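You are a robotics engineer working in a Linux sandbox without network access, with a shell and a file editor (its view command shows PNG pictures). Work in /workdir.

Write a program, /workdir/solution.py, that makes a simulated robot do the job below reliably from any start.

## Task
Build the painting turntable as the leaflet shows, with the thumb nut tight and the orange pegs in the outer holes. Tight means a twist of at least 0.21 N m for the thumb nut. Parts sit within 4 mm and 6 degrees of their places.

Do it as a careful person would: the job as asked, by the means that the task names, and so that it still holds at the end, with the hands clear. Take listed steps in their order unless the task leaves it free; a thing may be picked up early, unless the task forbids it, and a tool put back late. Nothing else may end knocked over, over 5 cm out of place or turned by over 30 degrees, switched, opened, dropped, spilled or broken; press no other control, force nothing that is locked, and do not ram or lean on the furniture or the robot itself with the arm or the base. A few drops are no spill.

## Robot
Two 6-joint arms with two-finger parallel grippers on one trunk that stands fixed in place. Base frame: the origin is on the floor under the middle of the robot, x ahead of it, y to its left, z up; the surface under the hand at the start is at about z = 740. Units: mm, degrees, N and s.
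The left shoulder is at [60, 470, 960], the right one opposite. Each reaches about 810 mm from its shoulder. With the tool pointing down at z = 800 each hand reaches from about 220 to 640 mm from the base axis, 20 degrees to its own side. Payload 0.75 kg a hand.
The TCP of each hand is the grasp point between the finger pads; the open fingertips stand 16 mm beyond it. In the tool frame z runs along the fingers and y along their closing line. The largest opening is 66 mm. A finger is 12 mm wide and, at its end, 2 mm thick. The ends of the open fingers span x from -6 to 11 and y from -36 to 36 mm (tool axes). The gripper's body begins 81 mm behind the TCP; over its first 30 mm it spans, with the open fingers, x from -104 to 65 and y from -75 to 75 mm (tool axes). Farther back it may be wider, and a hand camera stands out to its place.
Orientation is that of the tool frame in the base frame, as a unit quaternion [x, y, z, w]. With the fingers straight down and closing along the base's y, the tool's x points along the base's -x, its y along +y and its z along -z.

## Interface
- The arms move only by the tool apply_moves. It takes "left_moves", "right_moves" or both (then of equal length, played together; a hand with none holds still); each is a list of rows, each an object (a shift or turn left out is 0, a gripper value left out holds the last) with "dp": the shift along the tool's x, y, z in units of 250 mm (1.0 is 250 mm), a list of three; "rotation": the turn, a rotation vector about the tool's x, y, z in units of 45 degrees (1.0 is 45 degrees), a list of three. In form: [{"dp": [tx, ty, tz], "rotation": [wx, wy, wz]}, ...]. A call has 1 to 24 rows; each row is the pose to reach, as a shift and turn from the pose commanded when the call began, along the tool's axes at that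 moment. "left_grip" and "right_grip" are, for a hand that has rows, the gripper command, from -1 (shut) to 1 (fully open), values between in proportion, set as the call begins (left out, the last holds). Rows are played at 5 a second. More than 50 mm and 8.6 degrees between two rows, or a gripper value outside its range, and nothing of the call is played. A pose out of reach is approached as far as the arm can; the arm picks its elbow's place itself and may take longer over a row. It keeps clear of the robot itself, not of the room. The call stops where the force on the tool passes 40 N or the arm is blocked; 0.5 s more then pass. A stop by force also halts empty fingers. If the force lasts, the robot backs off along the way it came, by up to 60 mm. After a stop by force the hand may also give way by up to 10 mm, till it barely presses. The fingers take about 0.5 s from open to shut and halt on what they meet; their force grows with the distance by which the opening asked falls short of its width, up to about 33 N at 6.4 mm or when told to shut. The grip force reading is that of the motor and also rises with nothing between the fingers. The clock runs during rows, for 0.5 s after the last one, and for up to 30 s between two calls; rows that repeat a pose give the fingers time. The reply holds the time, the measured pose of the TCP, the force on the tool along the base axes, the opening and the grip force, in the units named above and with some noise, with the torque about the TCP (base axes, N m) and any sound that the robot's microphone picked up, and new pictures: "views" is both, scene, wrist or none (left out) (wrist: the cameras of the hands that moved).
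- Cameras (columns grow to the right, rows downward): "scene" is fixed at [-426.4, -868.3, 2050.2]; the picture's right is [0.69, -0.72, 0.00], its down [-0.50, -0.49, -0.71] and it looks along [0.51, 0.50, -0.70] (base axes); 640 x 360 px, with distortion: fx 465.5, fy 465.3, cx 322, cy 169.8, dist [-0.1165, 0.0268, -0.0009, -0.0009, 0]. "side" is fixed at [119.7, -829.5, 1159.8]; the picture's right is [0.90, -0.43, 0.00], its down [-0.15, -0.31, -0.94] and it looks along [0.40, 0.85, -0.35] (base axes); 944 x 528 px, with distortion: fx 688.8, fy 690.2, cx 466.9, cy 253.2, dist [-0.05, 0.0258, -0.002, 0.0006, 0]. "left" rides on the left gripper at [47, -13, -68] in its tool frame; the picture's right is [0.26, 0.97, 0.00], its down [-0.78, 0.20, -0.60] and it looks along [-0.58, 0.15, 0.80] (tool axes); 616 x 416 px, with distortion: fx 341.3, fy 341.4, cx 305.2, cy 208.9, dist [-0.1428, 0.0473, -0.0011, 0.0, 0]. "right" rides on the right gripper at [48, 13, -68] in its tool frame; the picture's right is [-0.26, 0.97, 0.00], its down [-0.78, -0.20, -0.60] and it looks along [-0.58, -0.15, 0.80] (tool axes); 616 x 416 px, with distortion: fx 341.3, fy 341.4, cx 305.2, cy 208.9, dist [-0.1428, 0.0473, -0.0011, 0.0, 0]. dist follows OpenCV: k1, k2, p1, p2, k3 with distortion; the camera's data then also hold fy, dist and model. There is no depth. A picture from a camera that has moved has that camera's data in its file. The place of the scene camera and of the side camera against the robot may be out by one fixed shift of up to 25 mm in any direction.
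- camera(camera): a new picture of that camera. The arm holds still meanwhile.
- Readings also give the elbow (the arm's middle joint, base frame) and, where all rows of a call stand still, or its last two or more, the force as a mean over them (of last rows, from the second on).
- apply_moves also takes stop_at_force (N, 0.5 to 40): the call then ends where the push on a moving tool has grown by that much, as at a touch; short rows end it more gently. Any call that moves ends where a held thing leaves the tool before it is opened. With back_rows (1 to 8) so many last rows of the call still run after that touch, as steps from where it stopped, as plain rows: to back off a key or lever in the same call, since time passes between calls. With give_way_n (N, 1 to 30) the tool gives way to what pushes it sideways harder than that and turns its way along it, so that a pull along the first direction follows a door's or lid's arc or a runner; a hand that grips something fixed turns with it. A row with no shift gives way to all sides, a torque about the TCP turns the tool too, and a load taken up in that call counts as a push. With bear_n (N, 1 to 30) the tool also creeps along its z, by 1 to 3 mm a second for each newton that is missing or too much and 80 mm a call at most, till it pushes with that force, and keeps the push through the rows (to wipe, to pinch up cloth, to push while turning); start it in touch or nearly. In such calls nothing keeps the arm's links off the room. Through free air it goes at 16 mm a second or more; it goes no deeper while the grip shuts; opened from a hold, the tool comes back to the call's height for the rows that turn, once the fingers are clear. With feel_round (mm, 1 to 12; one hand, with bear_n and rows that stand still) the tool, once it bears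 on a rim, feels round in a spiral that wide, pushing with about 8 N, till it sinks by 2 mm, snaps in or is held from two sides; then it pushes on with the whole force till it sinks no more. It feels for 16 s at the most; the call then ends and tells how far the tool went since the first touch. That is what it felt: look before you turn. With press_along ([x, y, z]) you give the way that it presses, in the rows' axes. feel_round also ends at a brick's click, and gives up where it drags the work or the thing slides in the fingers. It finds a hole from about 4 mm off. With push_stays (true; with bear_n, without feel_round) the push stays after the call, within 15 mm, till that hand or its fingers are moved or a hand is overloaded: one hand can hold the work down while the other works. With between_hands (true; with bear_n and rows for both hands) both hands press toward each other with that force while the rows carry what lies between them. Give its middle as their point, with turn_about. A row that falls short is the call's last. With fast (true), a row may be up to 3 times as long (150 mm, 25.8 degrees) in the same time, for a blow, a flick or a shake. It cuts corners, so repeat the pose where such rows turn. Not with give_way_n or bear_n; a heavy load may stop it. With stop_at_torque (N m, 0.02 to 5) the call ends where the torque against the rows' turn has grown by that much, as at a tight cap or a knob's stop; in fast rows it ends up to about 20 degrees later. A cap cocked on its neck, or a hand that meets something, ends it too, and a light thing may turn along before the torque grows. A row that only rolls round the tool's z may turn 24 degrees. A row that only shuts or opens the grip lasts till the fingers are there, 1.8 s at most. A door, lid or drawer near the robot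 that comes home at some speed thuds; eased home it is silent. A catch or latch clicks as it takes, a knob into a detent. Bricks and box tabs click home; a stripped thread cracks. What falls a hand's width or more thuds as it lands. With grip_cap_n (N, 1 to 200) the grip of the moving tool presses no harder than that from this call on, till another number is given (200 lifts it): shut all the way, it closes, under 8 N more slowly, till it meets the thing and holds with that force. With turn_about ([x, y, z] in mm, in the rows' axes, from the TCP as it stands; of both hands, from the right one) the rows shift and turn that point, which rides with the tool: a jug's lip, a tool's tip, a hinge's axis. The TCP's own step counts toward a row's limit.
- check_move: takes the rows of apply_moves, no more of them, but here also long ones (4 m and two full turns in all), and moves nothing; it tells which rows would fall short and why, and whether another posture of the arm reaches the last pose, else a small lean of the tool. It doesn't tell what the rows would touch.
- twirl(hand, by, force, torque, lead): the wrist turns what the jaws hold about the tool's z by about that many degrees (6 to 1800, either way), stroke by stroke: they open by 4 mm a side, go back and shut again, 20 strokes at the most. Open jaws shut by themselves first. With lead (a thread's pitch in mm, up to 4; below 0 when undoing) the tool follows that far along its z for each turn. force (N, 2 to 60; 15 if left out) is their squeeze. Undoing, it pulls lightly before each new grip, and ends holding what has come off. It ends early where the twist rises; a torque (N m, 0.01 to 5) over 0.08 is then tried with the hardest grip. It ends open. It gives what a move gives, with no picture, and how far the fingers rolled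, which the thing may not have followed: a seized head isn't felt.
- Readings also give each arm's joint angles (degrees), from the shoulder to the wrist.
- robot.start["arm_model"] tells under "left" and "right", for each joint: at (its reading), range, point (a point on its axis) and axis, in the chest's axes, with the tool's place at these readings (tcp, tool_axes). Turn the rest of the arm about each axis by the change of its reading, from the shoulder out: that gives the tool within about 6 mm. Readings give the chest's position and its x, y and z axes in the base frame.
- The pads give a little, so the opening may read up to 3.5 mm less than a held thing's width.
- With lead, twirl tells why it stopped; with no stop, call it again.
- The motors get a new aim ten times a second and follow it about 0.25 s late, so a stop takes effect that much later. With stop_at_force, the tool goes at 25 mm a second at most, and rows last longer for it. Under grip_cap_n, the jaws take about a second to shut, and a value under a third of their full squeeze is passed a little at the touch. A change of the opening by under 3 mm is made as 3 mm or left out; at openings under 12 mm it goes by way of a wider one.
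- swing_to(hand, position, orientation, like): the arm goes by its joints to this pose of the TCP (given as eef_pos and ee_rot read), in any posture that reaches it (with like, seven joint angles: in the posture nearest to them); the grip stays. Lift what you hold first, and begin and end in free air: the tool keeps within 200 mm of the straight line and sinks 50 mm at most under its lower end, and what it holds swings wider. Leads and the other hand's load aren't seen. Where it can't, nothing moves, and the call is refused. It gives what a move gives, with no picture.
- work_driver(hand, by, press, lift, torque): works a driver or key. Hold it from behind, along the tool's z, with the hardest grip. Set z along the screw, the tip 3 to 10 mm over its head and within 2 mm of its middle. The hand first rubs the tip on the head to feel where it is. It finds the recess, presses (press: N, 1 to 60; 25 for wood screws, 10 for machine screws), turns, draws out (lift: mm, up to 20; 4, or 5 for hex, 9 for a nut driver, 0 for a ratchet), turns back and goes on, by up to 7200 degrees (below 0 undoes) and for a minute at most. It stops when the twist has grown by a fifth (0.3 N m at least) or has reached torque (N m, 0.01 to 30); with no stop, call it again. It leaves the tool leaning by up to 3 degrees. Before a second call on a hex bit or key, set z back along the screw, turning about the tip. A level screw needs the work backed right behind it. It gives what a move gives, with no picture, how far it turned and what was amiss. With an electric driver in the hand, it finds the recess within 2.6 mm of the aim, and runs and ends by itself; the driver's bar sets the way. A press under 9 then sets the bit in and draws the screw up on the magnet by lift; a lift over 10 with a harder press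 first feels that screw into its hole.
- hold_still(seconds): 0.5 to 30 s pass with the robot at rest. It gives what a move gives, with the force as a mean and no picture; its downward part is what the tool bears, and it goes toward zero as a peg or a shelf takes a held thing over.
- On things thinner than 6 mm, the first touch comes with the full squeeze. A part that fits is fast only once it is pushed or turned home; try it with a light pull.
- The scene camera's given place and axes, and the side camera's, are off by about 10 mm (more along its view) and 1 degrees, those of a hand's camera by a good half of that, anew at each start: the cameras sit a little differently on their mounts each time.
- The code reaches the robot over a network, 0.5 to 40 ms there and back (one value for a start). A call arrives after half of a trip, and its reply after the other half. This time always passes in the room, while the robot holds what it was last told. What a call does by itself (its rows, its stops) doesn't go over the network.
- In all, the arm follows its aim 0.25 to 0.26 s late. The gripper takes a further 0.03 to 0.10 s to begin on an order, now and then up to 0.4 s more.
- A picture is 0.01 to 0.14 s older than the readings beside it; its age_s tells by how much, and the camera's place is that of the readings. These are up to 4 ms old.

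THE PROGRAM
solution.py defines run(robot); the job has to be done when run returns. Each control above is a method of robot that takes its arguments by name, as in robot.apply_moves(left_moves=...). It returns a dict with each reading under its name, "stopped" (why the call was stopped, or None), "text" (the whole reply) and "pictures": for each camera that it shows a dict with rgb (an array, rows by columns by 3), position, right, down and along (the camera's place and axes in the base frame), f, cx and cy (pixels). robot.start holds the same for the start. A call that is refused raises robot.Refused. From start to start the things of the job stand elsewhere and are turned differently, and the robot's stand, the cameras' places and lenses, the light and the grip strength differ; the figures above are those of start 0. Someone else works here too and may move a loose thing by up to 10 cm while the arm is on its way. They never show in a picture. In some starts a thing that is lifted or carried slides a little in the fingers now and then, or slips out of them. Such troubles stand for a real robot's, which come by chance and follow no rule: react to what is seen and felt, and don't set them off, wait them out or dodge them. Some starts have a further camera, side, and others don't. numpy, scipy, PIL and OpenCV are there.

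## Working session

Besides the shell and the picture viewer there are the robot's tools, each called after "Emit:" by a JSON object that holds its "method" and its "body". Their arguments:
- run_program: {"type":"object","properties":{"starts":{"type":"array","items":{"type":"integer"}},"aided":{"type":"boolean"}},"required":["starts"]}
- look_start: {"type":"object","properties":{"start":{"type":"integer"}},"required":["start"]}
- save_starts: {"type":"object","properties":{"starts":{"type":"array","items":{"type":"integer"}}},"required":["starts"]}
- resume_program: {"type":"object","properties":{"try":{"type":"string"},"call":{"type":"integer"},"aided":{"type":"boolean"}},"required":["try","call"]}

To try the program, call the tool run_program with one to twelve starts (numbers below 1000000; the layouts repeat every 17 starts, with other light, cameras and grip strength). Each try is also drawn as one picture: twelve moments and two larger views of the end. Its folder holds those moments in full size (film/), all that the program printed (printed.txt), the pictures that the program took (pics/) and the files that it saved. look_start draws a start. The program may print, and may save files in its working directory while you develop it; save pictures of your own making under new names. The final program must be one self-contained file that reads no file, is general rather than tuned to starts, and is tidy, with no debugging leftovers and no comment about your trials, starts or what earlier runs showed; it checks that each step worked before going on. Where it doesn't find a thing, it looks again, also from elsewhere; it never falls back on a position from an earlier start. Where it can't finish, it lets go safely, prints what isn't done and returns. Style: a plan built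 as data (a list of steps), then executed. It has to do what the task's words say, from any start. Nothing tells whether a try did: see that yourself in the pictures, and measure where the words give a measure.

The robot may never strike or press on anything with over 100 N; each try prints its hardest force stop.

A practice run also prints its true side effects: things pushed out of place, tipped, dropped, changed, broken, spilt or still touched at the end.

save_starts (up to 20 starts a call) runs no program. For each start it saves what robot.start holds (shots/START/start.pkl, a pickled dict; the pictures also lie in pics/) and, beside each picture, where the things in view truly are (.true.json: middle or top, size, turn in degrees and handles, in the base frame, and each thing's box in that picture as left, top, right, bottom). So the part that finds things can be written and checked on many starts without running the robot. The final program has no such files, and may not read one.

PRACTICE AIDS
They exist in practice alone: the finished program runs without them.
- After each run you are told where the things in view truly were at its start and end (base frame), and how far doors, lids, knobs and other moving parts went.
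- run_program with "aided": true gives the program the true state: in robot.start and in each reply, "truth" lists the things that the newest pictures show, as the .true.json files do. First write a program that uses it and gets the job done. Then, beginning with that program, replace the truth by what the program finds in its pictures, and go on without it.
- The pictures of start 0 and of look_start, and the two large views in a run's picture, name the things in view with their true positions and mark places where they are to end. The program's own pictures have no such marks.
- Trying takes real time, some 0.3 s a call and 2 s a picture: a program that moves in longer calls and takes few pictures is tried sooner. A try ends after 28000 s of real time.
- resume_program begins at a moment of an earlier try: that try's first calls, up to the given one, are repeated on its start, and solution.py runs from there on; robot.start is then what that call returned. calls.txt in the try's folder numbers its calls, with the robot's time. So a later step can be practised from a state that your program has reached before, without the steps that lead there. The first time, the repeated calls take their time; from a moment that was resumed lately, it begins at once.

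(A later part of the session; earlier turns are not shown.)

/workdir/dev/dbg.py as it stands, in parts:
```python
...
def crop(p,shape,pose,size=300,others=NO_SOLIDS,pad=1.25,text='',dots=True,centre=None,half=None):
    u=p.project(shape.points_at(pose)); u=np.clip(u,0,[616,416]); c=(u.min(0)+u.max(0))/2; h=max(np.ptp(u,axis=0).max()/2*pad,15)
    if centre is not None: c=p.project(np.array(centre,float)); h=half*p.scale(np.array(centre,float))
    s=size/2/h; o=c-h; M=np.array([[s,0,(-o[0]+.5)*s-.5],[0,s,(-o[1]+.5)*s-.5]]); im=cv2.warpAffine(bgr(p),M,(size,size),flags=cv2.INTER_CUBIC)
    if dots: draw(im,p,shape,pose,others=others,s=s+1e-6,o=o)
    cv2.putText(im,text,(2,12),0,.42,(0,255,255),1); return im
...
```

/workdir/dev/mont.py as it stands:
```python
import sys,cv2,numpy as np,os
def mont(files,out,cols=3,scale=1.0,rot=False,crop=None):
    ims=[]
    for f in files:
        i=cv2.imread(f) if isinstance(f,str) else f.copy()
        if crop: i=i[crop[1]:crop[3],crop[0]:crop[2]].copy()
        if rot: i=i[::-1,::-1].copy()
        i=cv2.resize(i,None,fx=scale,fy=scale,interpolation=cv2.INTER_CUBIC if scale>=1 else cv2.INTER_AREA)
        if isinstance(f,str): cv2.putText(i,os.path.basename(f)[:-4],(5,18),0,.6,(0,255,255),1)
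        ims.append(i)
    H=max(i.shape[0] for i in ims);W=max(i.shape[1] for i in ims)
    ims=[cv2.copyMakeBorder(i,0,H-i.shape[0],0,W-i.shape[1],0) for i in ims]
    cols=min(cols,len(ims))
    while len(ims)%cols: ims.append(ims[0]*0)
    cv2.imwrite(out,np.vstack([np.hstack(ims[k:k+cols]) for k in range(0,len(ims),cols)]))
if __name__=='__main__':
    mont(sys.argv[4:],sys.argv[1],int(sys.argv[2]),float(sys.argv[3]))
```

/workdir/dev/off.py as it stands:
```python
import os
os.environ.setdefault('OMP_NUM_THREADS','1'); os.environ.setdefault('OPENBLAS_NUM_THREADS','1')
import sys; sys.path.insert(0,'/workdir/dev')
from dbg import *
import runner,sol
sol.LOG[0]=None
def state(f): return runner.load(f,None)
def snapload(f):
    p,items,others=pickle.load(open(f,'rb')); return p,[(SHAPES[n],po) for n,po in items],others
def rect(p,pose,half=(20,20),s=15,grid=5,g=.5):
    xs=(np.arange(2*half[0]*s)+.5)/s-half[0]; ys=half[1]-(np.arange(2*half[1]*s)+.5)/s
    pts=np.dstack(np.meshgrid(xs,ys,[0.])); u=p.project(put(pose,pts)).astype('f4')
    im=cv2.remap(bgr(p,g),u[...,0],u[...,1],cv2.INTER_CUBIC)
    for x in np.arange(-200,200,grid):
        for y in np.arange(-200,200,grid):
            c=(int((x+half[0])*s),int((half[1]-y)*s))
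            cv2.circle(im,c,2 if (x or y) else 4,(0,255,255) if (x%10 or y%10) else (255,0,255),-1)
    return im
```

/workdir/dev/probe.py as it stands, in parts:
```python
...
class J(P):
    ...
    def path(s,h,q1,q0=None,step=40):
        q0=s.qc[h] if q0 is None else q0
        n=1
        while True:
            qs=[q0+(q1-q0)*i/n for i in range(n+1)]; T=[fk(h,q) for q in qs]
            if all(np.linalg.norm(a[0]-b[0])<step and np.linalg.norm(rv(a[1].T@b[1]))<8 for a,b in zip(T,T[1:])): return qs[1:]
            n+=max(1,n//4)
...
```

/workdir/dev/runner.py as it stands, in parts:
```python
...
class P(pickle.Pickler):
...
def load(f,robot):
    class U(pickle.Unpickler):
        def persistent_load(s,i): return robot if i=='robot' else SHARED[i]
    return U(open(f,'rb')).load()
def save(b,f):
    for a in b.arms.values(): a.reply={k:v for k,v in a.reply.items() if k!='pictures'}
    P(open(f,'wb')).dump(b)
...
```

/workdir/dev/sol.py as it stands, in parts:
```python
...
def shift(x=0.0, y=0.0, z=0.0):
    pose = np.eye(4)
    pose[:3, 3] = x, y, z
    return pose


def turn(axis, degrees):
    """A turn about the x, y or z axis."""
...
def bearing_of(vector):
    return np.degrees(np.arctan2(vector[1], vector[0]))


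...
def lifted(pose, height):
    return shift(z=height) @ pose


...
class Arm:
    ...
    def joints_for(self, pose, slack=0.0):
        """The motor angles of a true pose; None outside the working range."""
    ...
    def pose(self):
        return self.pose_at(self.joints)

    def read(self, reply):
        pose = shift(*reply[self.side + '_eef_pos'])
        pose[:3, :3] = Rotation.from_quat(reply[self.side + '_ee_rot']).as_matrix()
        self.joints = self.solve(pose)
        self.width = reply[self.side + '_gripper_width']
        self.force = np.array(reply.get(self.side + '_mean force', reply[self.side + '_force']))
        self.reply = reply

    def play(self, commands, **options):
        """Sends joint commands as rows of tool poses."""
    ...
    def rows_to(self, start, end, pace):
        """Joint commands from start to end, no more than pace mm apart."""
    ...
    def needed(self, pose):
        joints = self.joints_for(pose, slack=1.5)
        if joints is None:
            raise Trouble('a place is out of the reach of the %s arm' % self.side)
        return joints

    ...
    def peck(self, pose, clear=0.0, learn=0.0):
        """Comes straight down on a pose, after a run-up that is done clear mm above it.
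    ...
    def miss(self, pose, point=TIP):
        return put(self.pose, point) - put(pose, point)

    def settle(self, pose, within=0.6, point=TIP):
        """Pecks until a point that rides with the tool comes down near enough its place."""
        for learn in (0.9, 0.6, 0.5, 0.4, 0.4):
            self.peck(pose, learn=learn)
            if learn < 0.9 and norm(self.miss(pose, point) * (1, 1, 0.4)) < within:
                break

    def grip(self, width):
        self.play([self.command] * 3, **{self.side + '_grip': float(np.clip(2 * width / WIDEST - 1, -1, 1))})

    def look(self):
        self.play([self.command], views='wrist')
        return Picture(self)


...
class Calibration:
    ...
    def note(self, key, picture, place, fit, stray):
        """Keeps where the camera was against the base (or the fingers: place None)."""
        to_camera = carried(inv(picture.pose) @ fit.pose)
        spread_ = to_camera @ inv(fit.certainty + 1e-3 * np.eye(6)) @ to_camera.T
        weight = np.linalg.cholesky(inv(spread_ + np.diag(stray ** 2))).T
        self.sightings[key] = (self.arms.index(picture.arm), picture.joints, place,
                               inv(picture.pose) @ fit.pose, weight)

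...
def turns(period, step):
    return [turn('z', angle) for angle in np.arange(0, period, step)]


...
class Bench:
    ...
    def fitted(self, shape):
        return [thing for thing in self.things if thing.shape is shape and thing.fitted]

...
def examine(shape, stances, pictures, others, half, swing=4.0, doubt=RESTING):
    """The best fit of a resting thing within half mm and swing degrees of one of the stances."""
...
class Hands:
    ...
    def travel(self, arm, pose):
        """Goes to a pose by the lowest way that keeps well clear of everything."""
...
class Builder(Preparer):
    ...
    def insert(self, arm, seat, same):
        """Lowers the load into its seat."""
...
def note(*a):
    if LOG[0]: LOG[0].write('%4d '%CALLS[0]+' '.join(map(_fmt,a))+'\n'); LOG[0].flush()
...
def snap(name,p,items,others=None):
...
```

```bash
cd /workdir; R=runs/030_start5; grep -v "travel" $R/log.txt | cut -c1-200; S=$R/snaps; python3 dev/mont.py tmp/m.jpg 3 0.5 $(ls $S/*.jpg | sed -n '2,5p;12,13p')
```

```text
 392   load thumb nut [(330.5 44.8 842.1 y104.3 l0.7) m0.67 s0.70 t0.98] change [-0.2  -0.07  0.05 -0.05 -0.14 -0.03] or 0.73 [-0.8 -0.1  0.9 -0.  -1.6  0. ] width 29.90
 392 load (-0.7 -0.1 19.5 y-90.0 l179.5) [  63.14   56.96   35.4    -2.1    87.55 -126.76]
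 393       . r z849.7 e [ 2.5 -3.  -2.4] r [-1.  -0.4 -0.2] dq [-0.05  0.5  -0.49 -0.82  0.64  0.17] tr [-0.1  0.3  0.4  0.4 -0.4  0. ] F [1. 1. 2.]  
 394       . r z849.7 e [0.3 0.8 0.8] r [ 0.1 -0.1 -0.3] dq [ 0.04  0.17 -0.49 -0.08  0.21  0.32] tr [-0.1  0.1  0.8  0.4 -0.6 -0.3] F [-0.  0.  2.]  
 395       . r z849.7 e [-0.5 -0.6 -2.3] r [ 0.1  0.2 -0.2] dq [-0.08 -0.25  0.92  0.27 -0.69  0.08] tr [-0.   0.5 -0.3  0.1  0.2 -0.3] F [-0. -0.  2.]  
 396       . r z849.7 e [0.3 0.5 0.4] r [ 0.2  0.  -0.1] dq [-0.04 -0.   -0.07  0.08 -0.07  0.01] tr [-0.   0.3  0.2  0.1 -0.1 -0.2] F [2. 1. 2.]  
 397       . r z849.7 e [ 0.2 -0.   0.8] r [-0.2 -0.1  0.1] dq [ 0.06  0.13 -0.41 -0.2   0.36  0.  ] tr [-0.1  0.2  0.6  0.4 -0.5 -0.2] F [-0.  0.  1.]  
 399       . r z840.7 e [-0.4  0.6  2.8] r [ 0. -0.  0.] dq [ 0.06 -0.06 -0.43  0.02  0.44  0.02] tr [-0.1  0.3  0.8  0.2 -0.7 -0.2] F [-0. -0.  7.] hold 
 399 left [-0.45  0.61  8.81]
 401   roll  60 z [-0.45  1.06  8.62] tr7 0.41 T [0.07, -0.07, 0.03] F [ 0.9  0.3 -4.3] w 29.90 28.90 L [-0.1  0.2  0.3 -0.4  0.3 -0.1] 743.00
 402   roll 120 z [0.53 0.98 8.51] tr7 0.01 T [0.14, -0.09, 0.11] F [-0.4 -0.9 -3.2] w 29.90 28.80 L [-0.1  0.2  0.3 -0.4  0.3 -0.1] 745.20
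 403   roll 180 z [0.94 0.15 8.51] tr7 0.05 T [-0.11, 0.04, 0.05] F [ 3.4  5.6 -1.9] w 29.90 29.00 L [-0.1  0.2  0.3 -0.4  0.3 -0.1] 747.30
 406   roll   0 z [ 0.48  2.74 13.89] tr7 -0.41 T [-0.03, 0.08, -0.02] F [ 2.9  2.9 -0.1] w 43.90 0.10 L [-0.1  0.2  0.3 -0.4  0.3 -0. ] 754.50
 407 nut (-0.8 0.1 8.5 y1.9 l0.0) 0.81
 409   roll  60 z [ 1.74  0.95 13.4 ] tr7 0.32 T [-0.15, 0.07, 0.02] F [ 0.2 -0.4 -0.3] w 30.10 28.60 L [-0.2  0.2  0.4 -0.7  0.4  0.2] 759.30
 410   roll 120 z [ 1.65  0.68 12.61] tr7 0.17 T [0.01, 0.0, 0.05] F [-4.8 -9.9  0. ] w 30.10 28.90 L [-0.2  0.2  0.4 -0.7  0.4  0.2] 761.50
 411   roll 180 z [ 2.07  0.51 12.01] tr7 0.20 T [-0.28, -0.06, 0.03] F [1.9 4.4 2.2] w 29.90 29.20 L [-0.2  0.2  0.3 -0.3  0.3  0.1] 763.60
 414   roll   0 z [-0.17  1.67 16.79] tr7 -0.53 T [-0.09, -0.02, -0.02] F [ 0.8  3.7 -0.6] w 43.90 0.10 L [-0.1  0.3  0.3 -0.2  0.6  0.2] 771.10
 415 nut (-0.2 0.4 8.2 y2.6 l0.0) 0.78
 417   roll  60 z [ 0.36  1.48 16.29] tr7 0.28 T [-0.16, 0.09, 0.03] F [2.3 3.9 2.3] w 30.10 29.60 L [-0.1  0.2  0.3 -0.4  0.5  0.2] 775.50
 418   roll 120 z [ 1.38  1.11 16.1 ] tr7 0.11 T [-0.22, 0.07, 0.02] F [3.9 6.5 5.2] w 30.10 29.00 L [-0.1  0.2  0.4 -0.4  0.5  0.2] 777.70
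 419   roll 180 z [ 1.94  0.25 16.31] tr7 -0.01 T [-0.2, 0.06, 0.0] F [-0.7 -0.7 -0.3] w 29.90 28.90 L [-0.1  0.2  0.4 -0.5  0.5  0.2] 779.80
 422   roll   0 z [-0.11  1.24 17.4 ] tr7 -0.49 T [-0.07, 0.12, -0.05] F [ 5.4  9.8 -0.7] w 43.90 0.00 L [-0.2  0.2  0.4 -0.5  0.4  0.2] 787.20
 423 nut (2.7 -1.6 14.8 y31.0 l0.0) 0.27
 425   roll  60 z [ 0.52  1.14 19.6 ] tr7 0.23 T [-0.07, 0.05, 0.03] F [2.7 2.7 0.6] w 30.10 28.70 L [-0.1  0.2  0.4 -0.6  0.3  0.3] 791.60
 426   roll 120 z [ 1.04  0.75 18.  ] tr7 -0.04 T [-0.1, 0.05, 0.07] F [ 1.5  4.1 -0.2] w 30.10 29.20 L [-0.   0.2  0.3 -0.3  0.3 -0. ] 793.90
 427   roll 180 z [ 1.93 -0.25 18.11] tr7 0.01 T [0.04, -0.05, 0.06] F [-1.7 -3.8 -0.1] w 30.10 29.10 L [-0.1  0.2  0.4 -0.5  0.4  0.2] 796.00
 430   roll   0 z [ 0.32  1.08 20.89] tr7 -0.34 T [0.16, -0.08, 0.0] F [-1.2 -3.  -1.9] w 44.20 0.10 L [-0.1  0.2  0.4 -0.5  0.4  0.2] 803.50
 431 nut (4.1 1.2 16.9 y6.0 l0.0) 0.24
 433   roll  60 z [ 0.41  1.6  22.6 ] tr7 0.00 T [-0.09, 0.07, 0.03] F [0.7 1.8 0.4] w 0.00 22.70 L [-0.2  0.2  0.4 -0.5  0.4  0.2] 808.30
 434   roll 120 z [ 0.94  1.65 21.81] tr7 0.15 T [-0.11, 0.05, -0.03] F [ 0.8  4.  -0.2] w 0.00 22.40 L [-0.2  0.2  0.4 -0.5  0.4  0.2] 810.40
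 435   roll 180 z [ 1.58  1.04 21.  ] tr7 0.06 T [-0.14, 0.06, -0.01] F [ 2.   4.3 -0.2] w 0.00 22.90 L [-0.2  0.2  0.4 -0.5  0.4  0.2] 812.60
 438   roll   0 z [ 0.13  2.15 26.19] tr7 -0.58 T [-0.04, 0.06, 0.02] F [0.  2.3 0.4] w 44.40 0.20 L [-0.2  0.2  0.4 -0.5  0.4  0.2] 820.20
 439 nut (3.5 -1.6 19.2 y4.4 l0.0) 0.27
```

View /workdir/tmp/m.jpg

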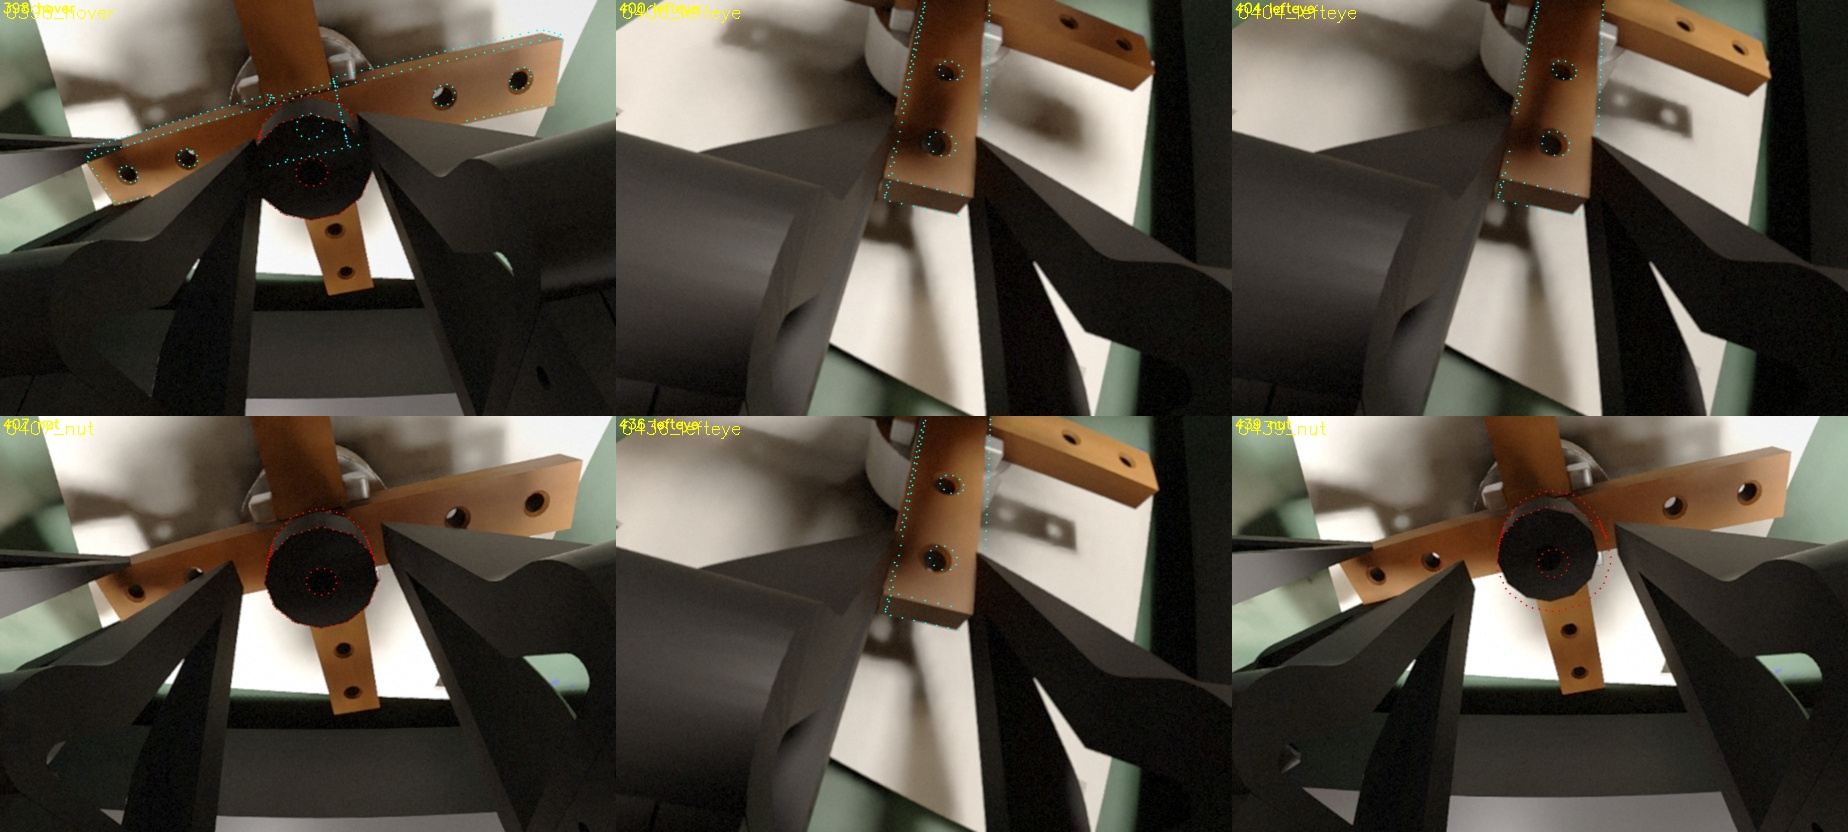

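```bash
cd /workdir; cat > tmp/s2.py <<'E'
arm=b.arms['right']; left=b.arms['left']; hub=b.bench.fitted(HUB)[0]; a1,a2=b.bench.fitted(CROSS_ARM)
place=hub.pose@shift(z=38)
tools=[place@s@inv(arm.load.pose) for s in turns(360,30)]
tool=min(tools,key=lambda t:abs(arm.joints_for(t,50)[5]+125))
b.travel(arm,lifted(tool,30))
foot=at(arm.load.pose); note('load',arm.load.pose,arm.joints)
arm.settle(lifted(tool,15),.5,foot)
arm.peck(lifted(tool,6),3)
note('left',arm.miss(tool,foot))
def roll(a,dz=0,**k):
    cmd=arm.command+np.r_[0,0,0,0,0,a]+arm.needed(lifted(tool,dz))-arm.needed(tool)
    try: arm.play(arm.rows_to(arm.command,cmd,32),give_way_n=30,**k)
    except Trouble: note('stopped')
    r=arm.reply; left.read(r)
    note('  roll %3d'%a,'q7 %.1f'%arm.joints[5],'z',arm.miss(tool,foot).round(1),'tr7 %.2f'%(arm.command-arm.joints)[5],'T',r['right_ft_torque'][2],'F',arm.force.round(),'w',arm.width,r['right_gripper_force'],'L',(left.command-left.joints).round(1),r['time_s'])
    return (arm.command-arm.joints)[5]
h=arm.miss(tool,foot)[2]; done=False
for k in range(20):
    z0=arm.miss(tool,foot)[2]
    step=60 if k<4 else 20
    for a in range(180//step):
        if roll(step,-step/360*1.25)>.9: done=True; break
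    if done: break
    h=max(h-.625,0)
    arm.grip(44)
    roll(-180)
    arm.peck(lifted(tool,h))
    p=arm.look(); fit=examine(NUT,[place@shift(z=h)@s for s in turns(30,10)],[p],NO_SOLIDS,2,doubt=[.5,.5,3,.01,.01,5]); note('nut',k,h,inv(place)@fit.pose,fit.match)
    snap('nut',p,[(NUT,fit.pose)])
    arm.grip(0)
b.tool,b.foot,b.h=tool,foot,h
save(b,'state_9_%d.pkl'%CALLS[0])
for k in range(14): roll(2)
E
cat > tmp/d2.py <<'E'
import sys; sys.path.insert(0,'/workdir/dev')
from off import *
ims=[]
for f in ('0347_see_thumb_nut','0351_see_thumb_nut','0358_load_thumb_nut','0368_see_thumb_nut'):
    p,it,o=snapload('runs/029_start5/snaps/%s.pkl'%f); P=it[0][1]
    eye=put(inv(P),at(p.pose)); az=bearing_of(eye)
    ims+=[crop(p,NUT,P,450,dots=False),rect(p,P@turn('z',az)@shift(15.7,0,8)@turn('y',90)@turn('z',90),(15,15),15,2,.35)]
mont(ims,'tmp/m.jpg',4)
E
python3 tmp/d2.py
```

```text
(no output)
```

Emit:
{"method": "resume_program", "body": {"try": "029_start5", "call": 389}}

```text
start 5: the program ran to its end; ended at 988 s after 167 calls; force stops 0; side effects: spin arm is still touched; spin knob is still touched; picture: runs/031_start5/film.png
truly, at the start (base frame, mm): ball bearing middle [398.0, 79.0, 744.0], turned 139.0 degrees; turntable hub middle [290.0, -99.0, 764.0], turned -37.0 degrees; cross arm middle [452.0, -211.0, 746.0], turned -19.0 degrees; cross arm middle [682.0, -297.0, 746.0], turned -15.0 degrees; canvas peg middle [411.0, -319.0, 756.0], turned 104.0 degrees; grooved post middle [458.0, 407.0, 788.0], turned -81.0 degrees; splash panel middle [471.0, 308.0, 788.0], turned 11.0 degrees; canvas peg middle [418.0, -372.0, 756.0], turned -11.0 degrees; grooved post middle [624.0, 318.0, 788.0], turned -72.0 degrees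; splash panel middle [478.0, 273.0, 788.0], turned 11.0 degrees; canvas peg middle [549.0, -140.0, 756.0], turned -7.0 degrees; grooved post middle [659.0, 256.0, 788.0], turned -86.0 degrees; splash panel middle [485.0, 237.0, 788.0], turned 11.0 degrees; canvas peg middle [637.0, -160.0, 756.0], turned -155.0 degrees; grooved post middle [654.0, 420.0, 788.0], turned -106.0 degrees; splash panel middle [491.0, 202.0, 788.0], turned 11.0 degrees
truly, at the end (base frame, mm): turntable hub middle [332.0, 45.0, 801.0], turned -167.0 degrees; cross arm middle [332.0, 46.0, 809.0], turned 14.0 degrees; cross arm middle [332.0, 45.0, 809.0], turned 104.0 degrees; canvas peg middle [411.0, -319.0, 756.0], turned 104.0 degrees; grooved post middle [458.0, 407.0, 788.0], turned -81.0 degrees; splash panel middle [471.0, 308.0, 788.0], turned 11.0 degrees; canvas peg middle [418.0, -372.0, 756.0], turned -11.0 degrees; grooved post middle [624.0, 318.0, 788.0], turned -72.0 degrees; splash panel middle [478.0, 273.0, 788.0], turned 11.0 degrees; canvas peg middle [549.0, -140.0, 756.0], turned -7.0 degrees; grooved post middle [659.0, 256.0, 788.0], turned -86.0 degrees; splash panel middle [485.0, 237.0, 788.0], turned 11.0 degrees; canvas peg middle [637.0, -160.0, 756.0], turned -155.0 degrees; grooved post middle [654.0, 420.0, 788.0], turned -106.0 degrees; splash panel middle [491.0, 202.0, 788.0], turned 11.0 degrees; thumb nut middle [332.0, 45.0, 823.0], turned -129.0 degrees
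```

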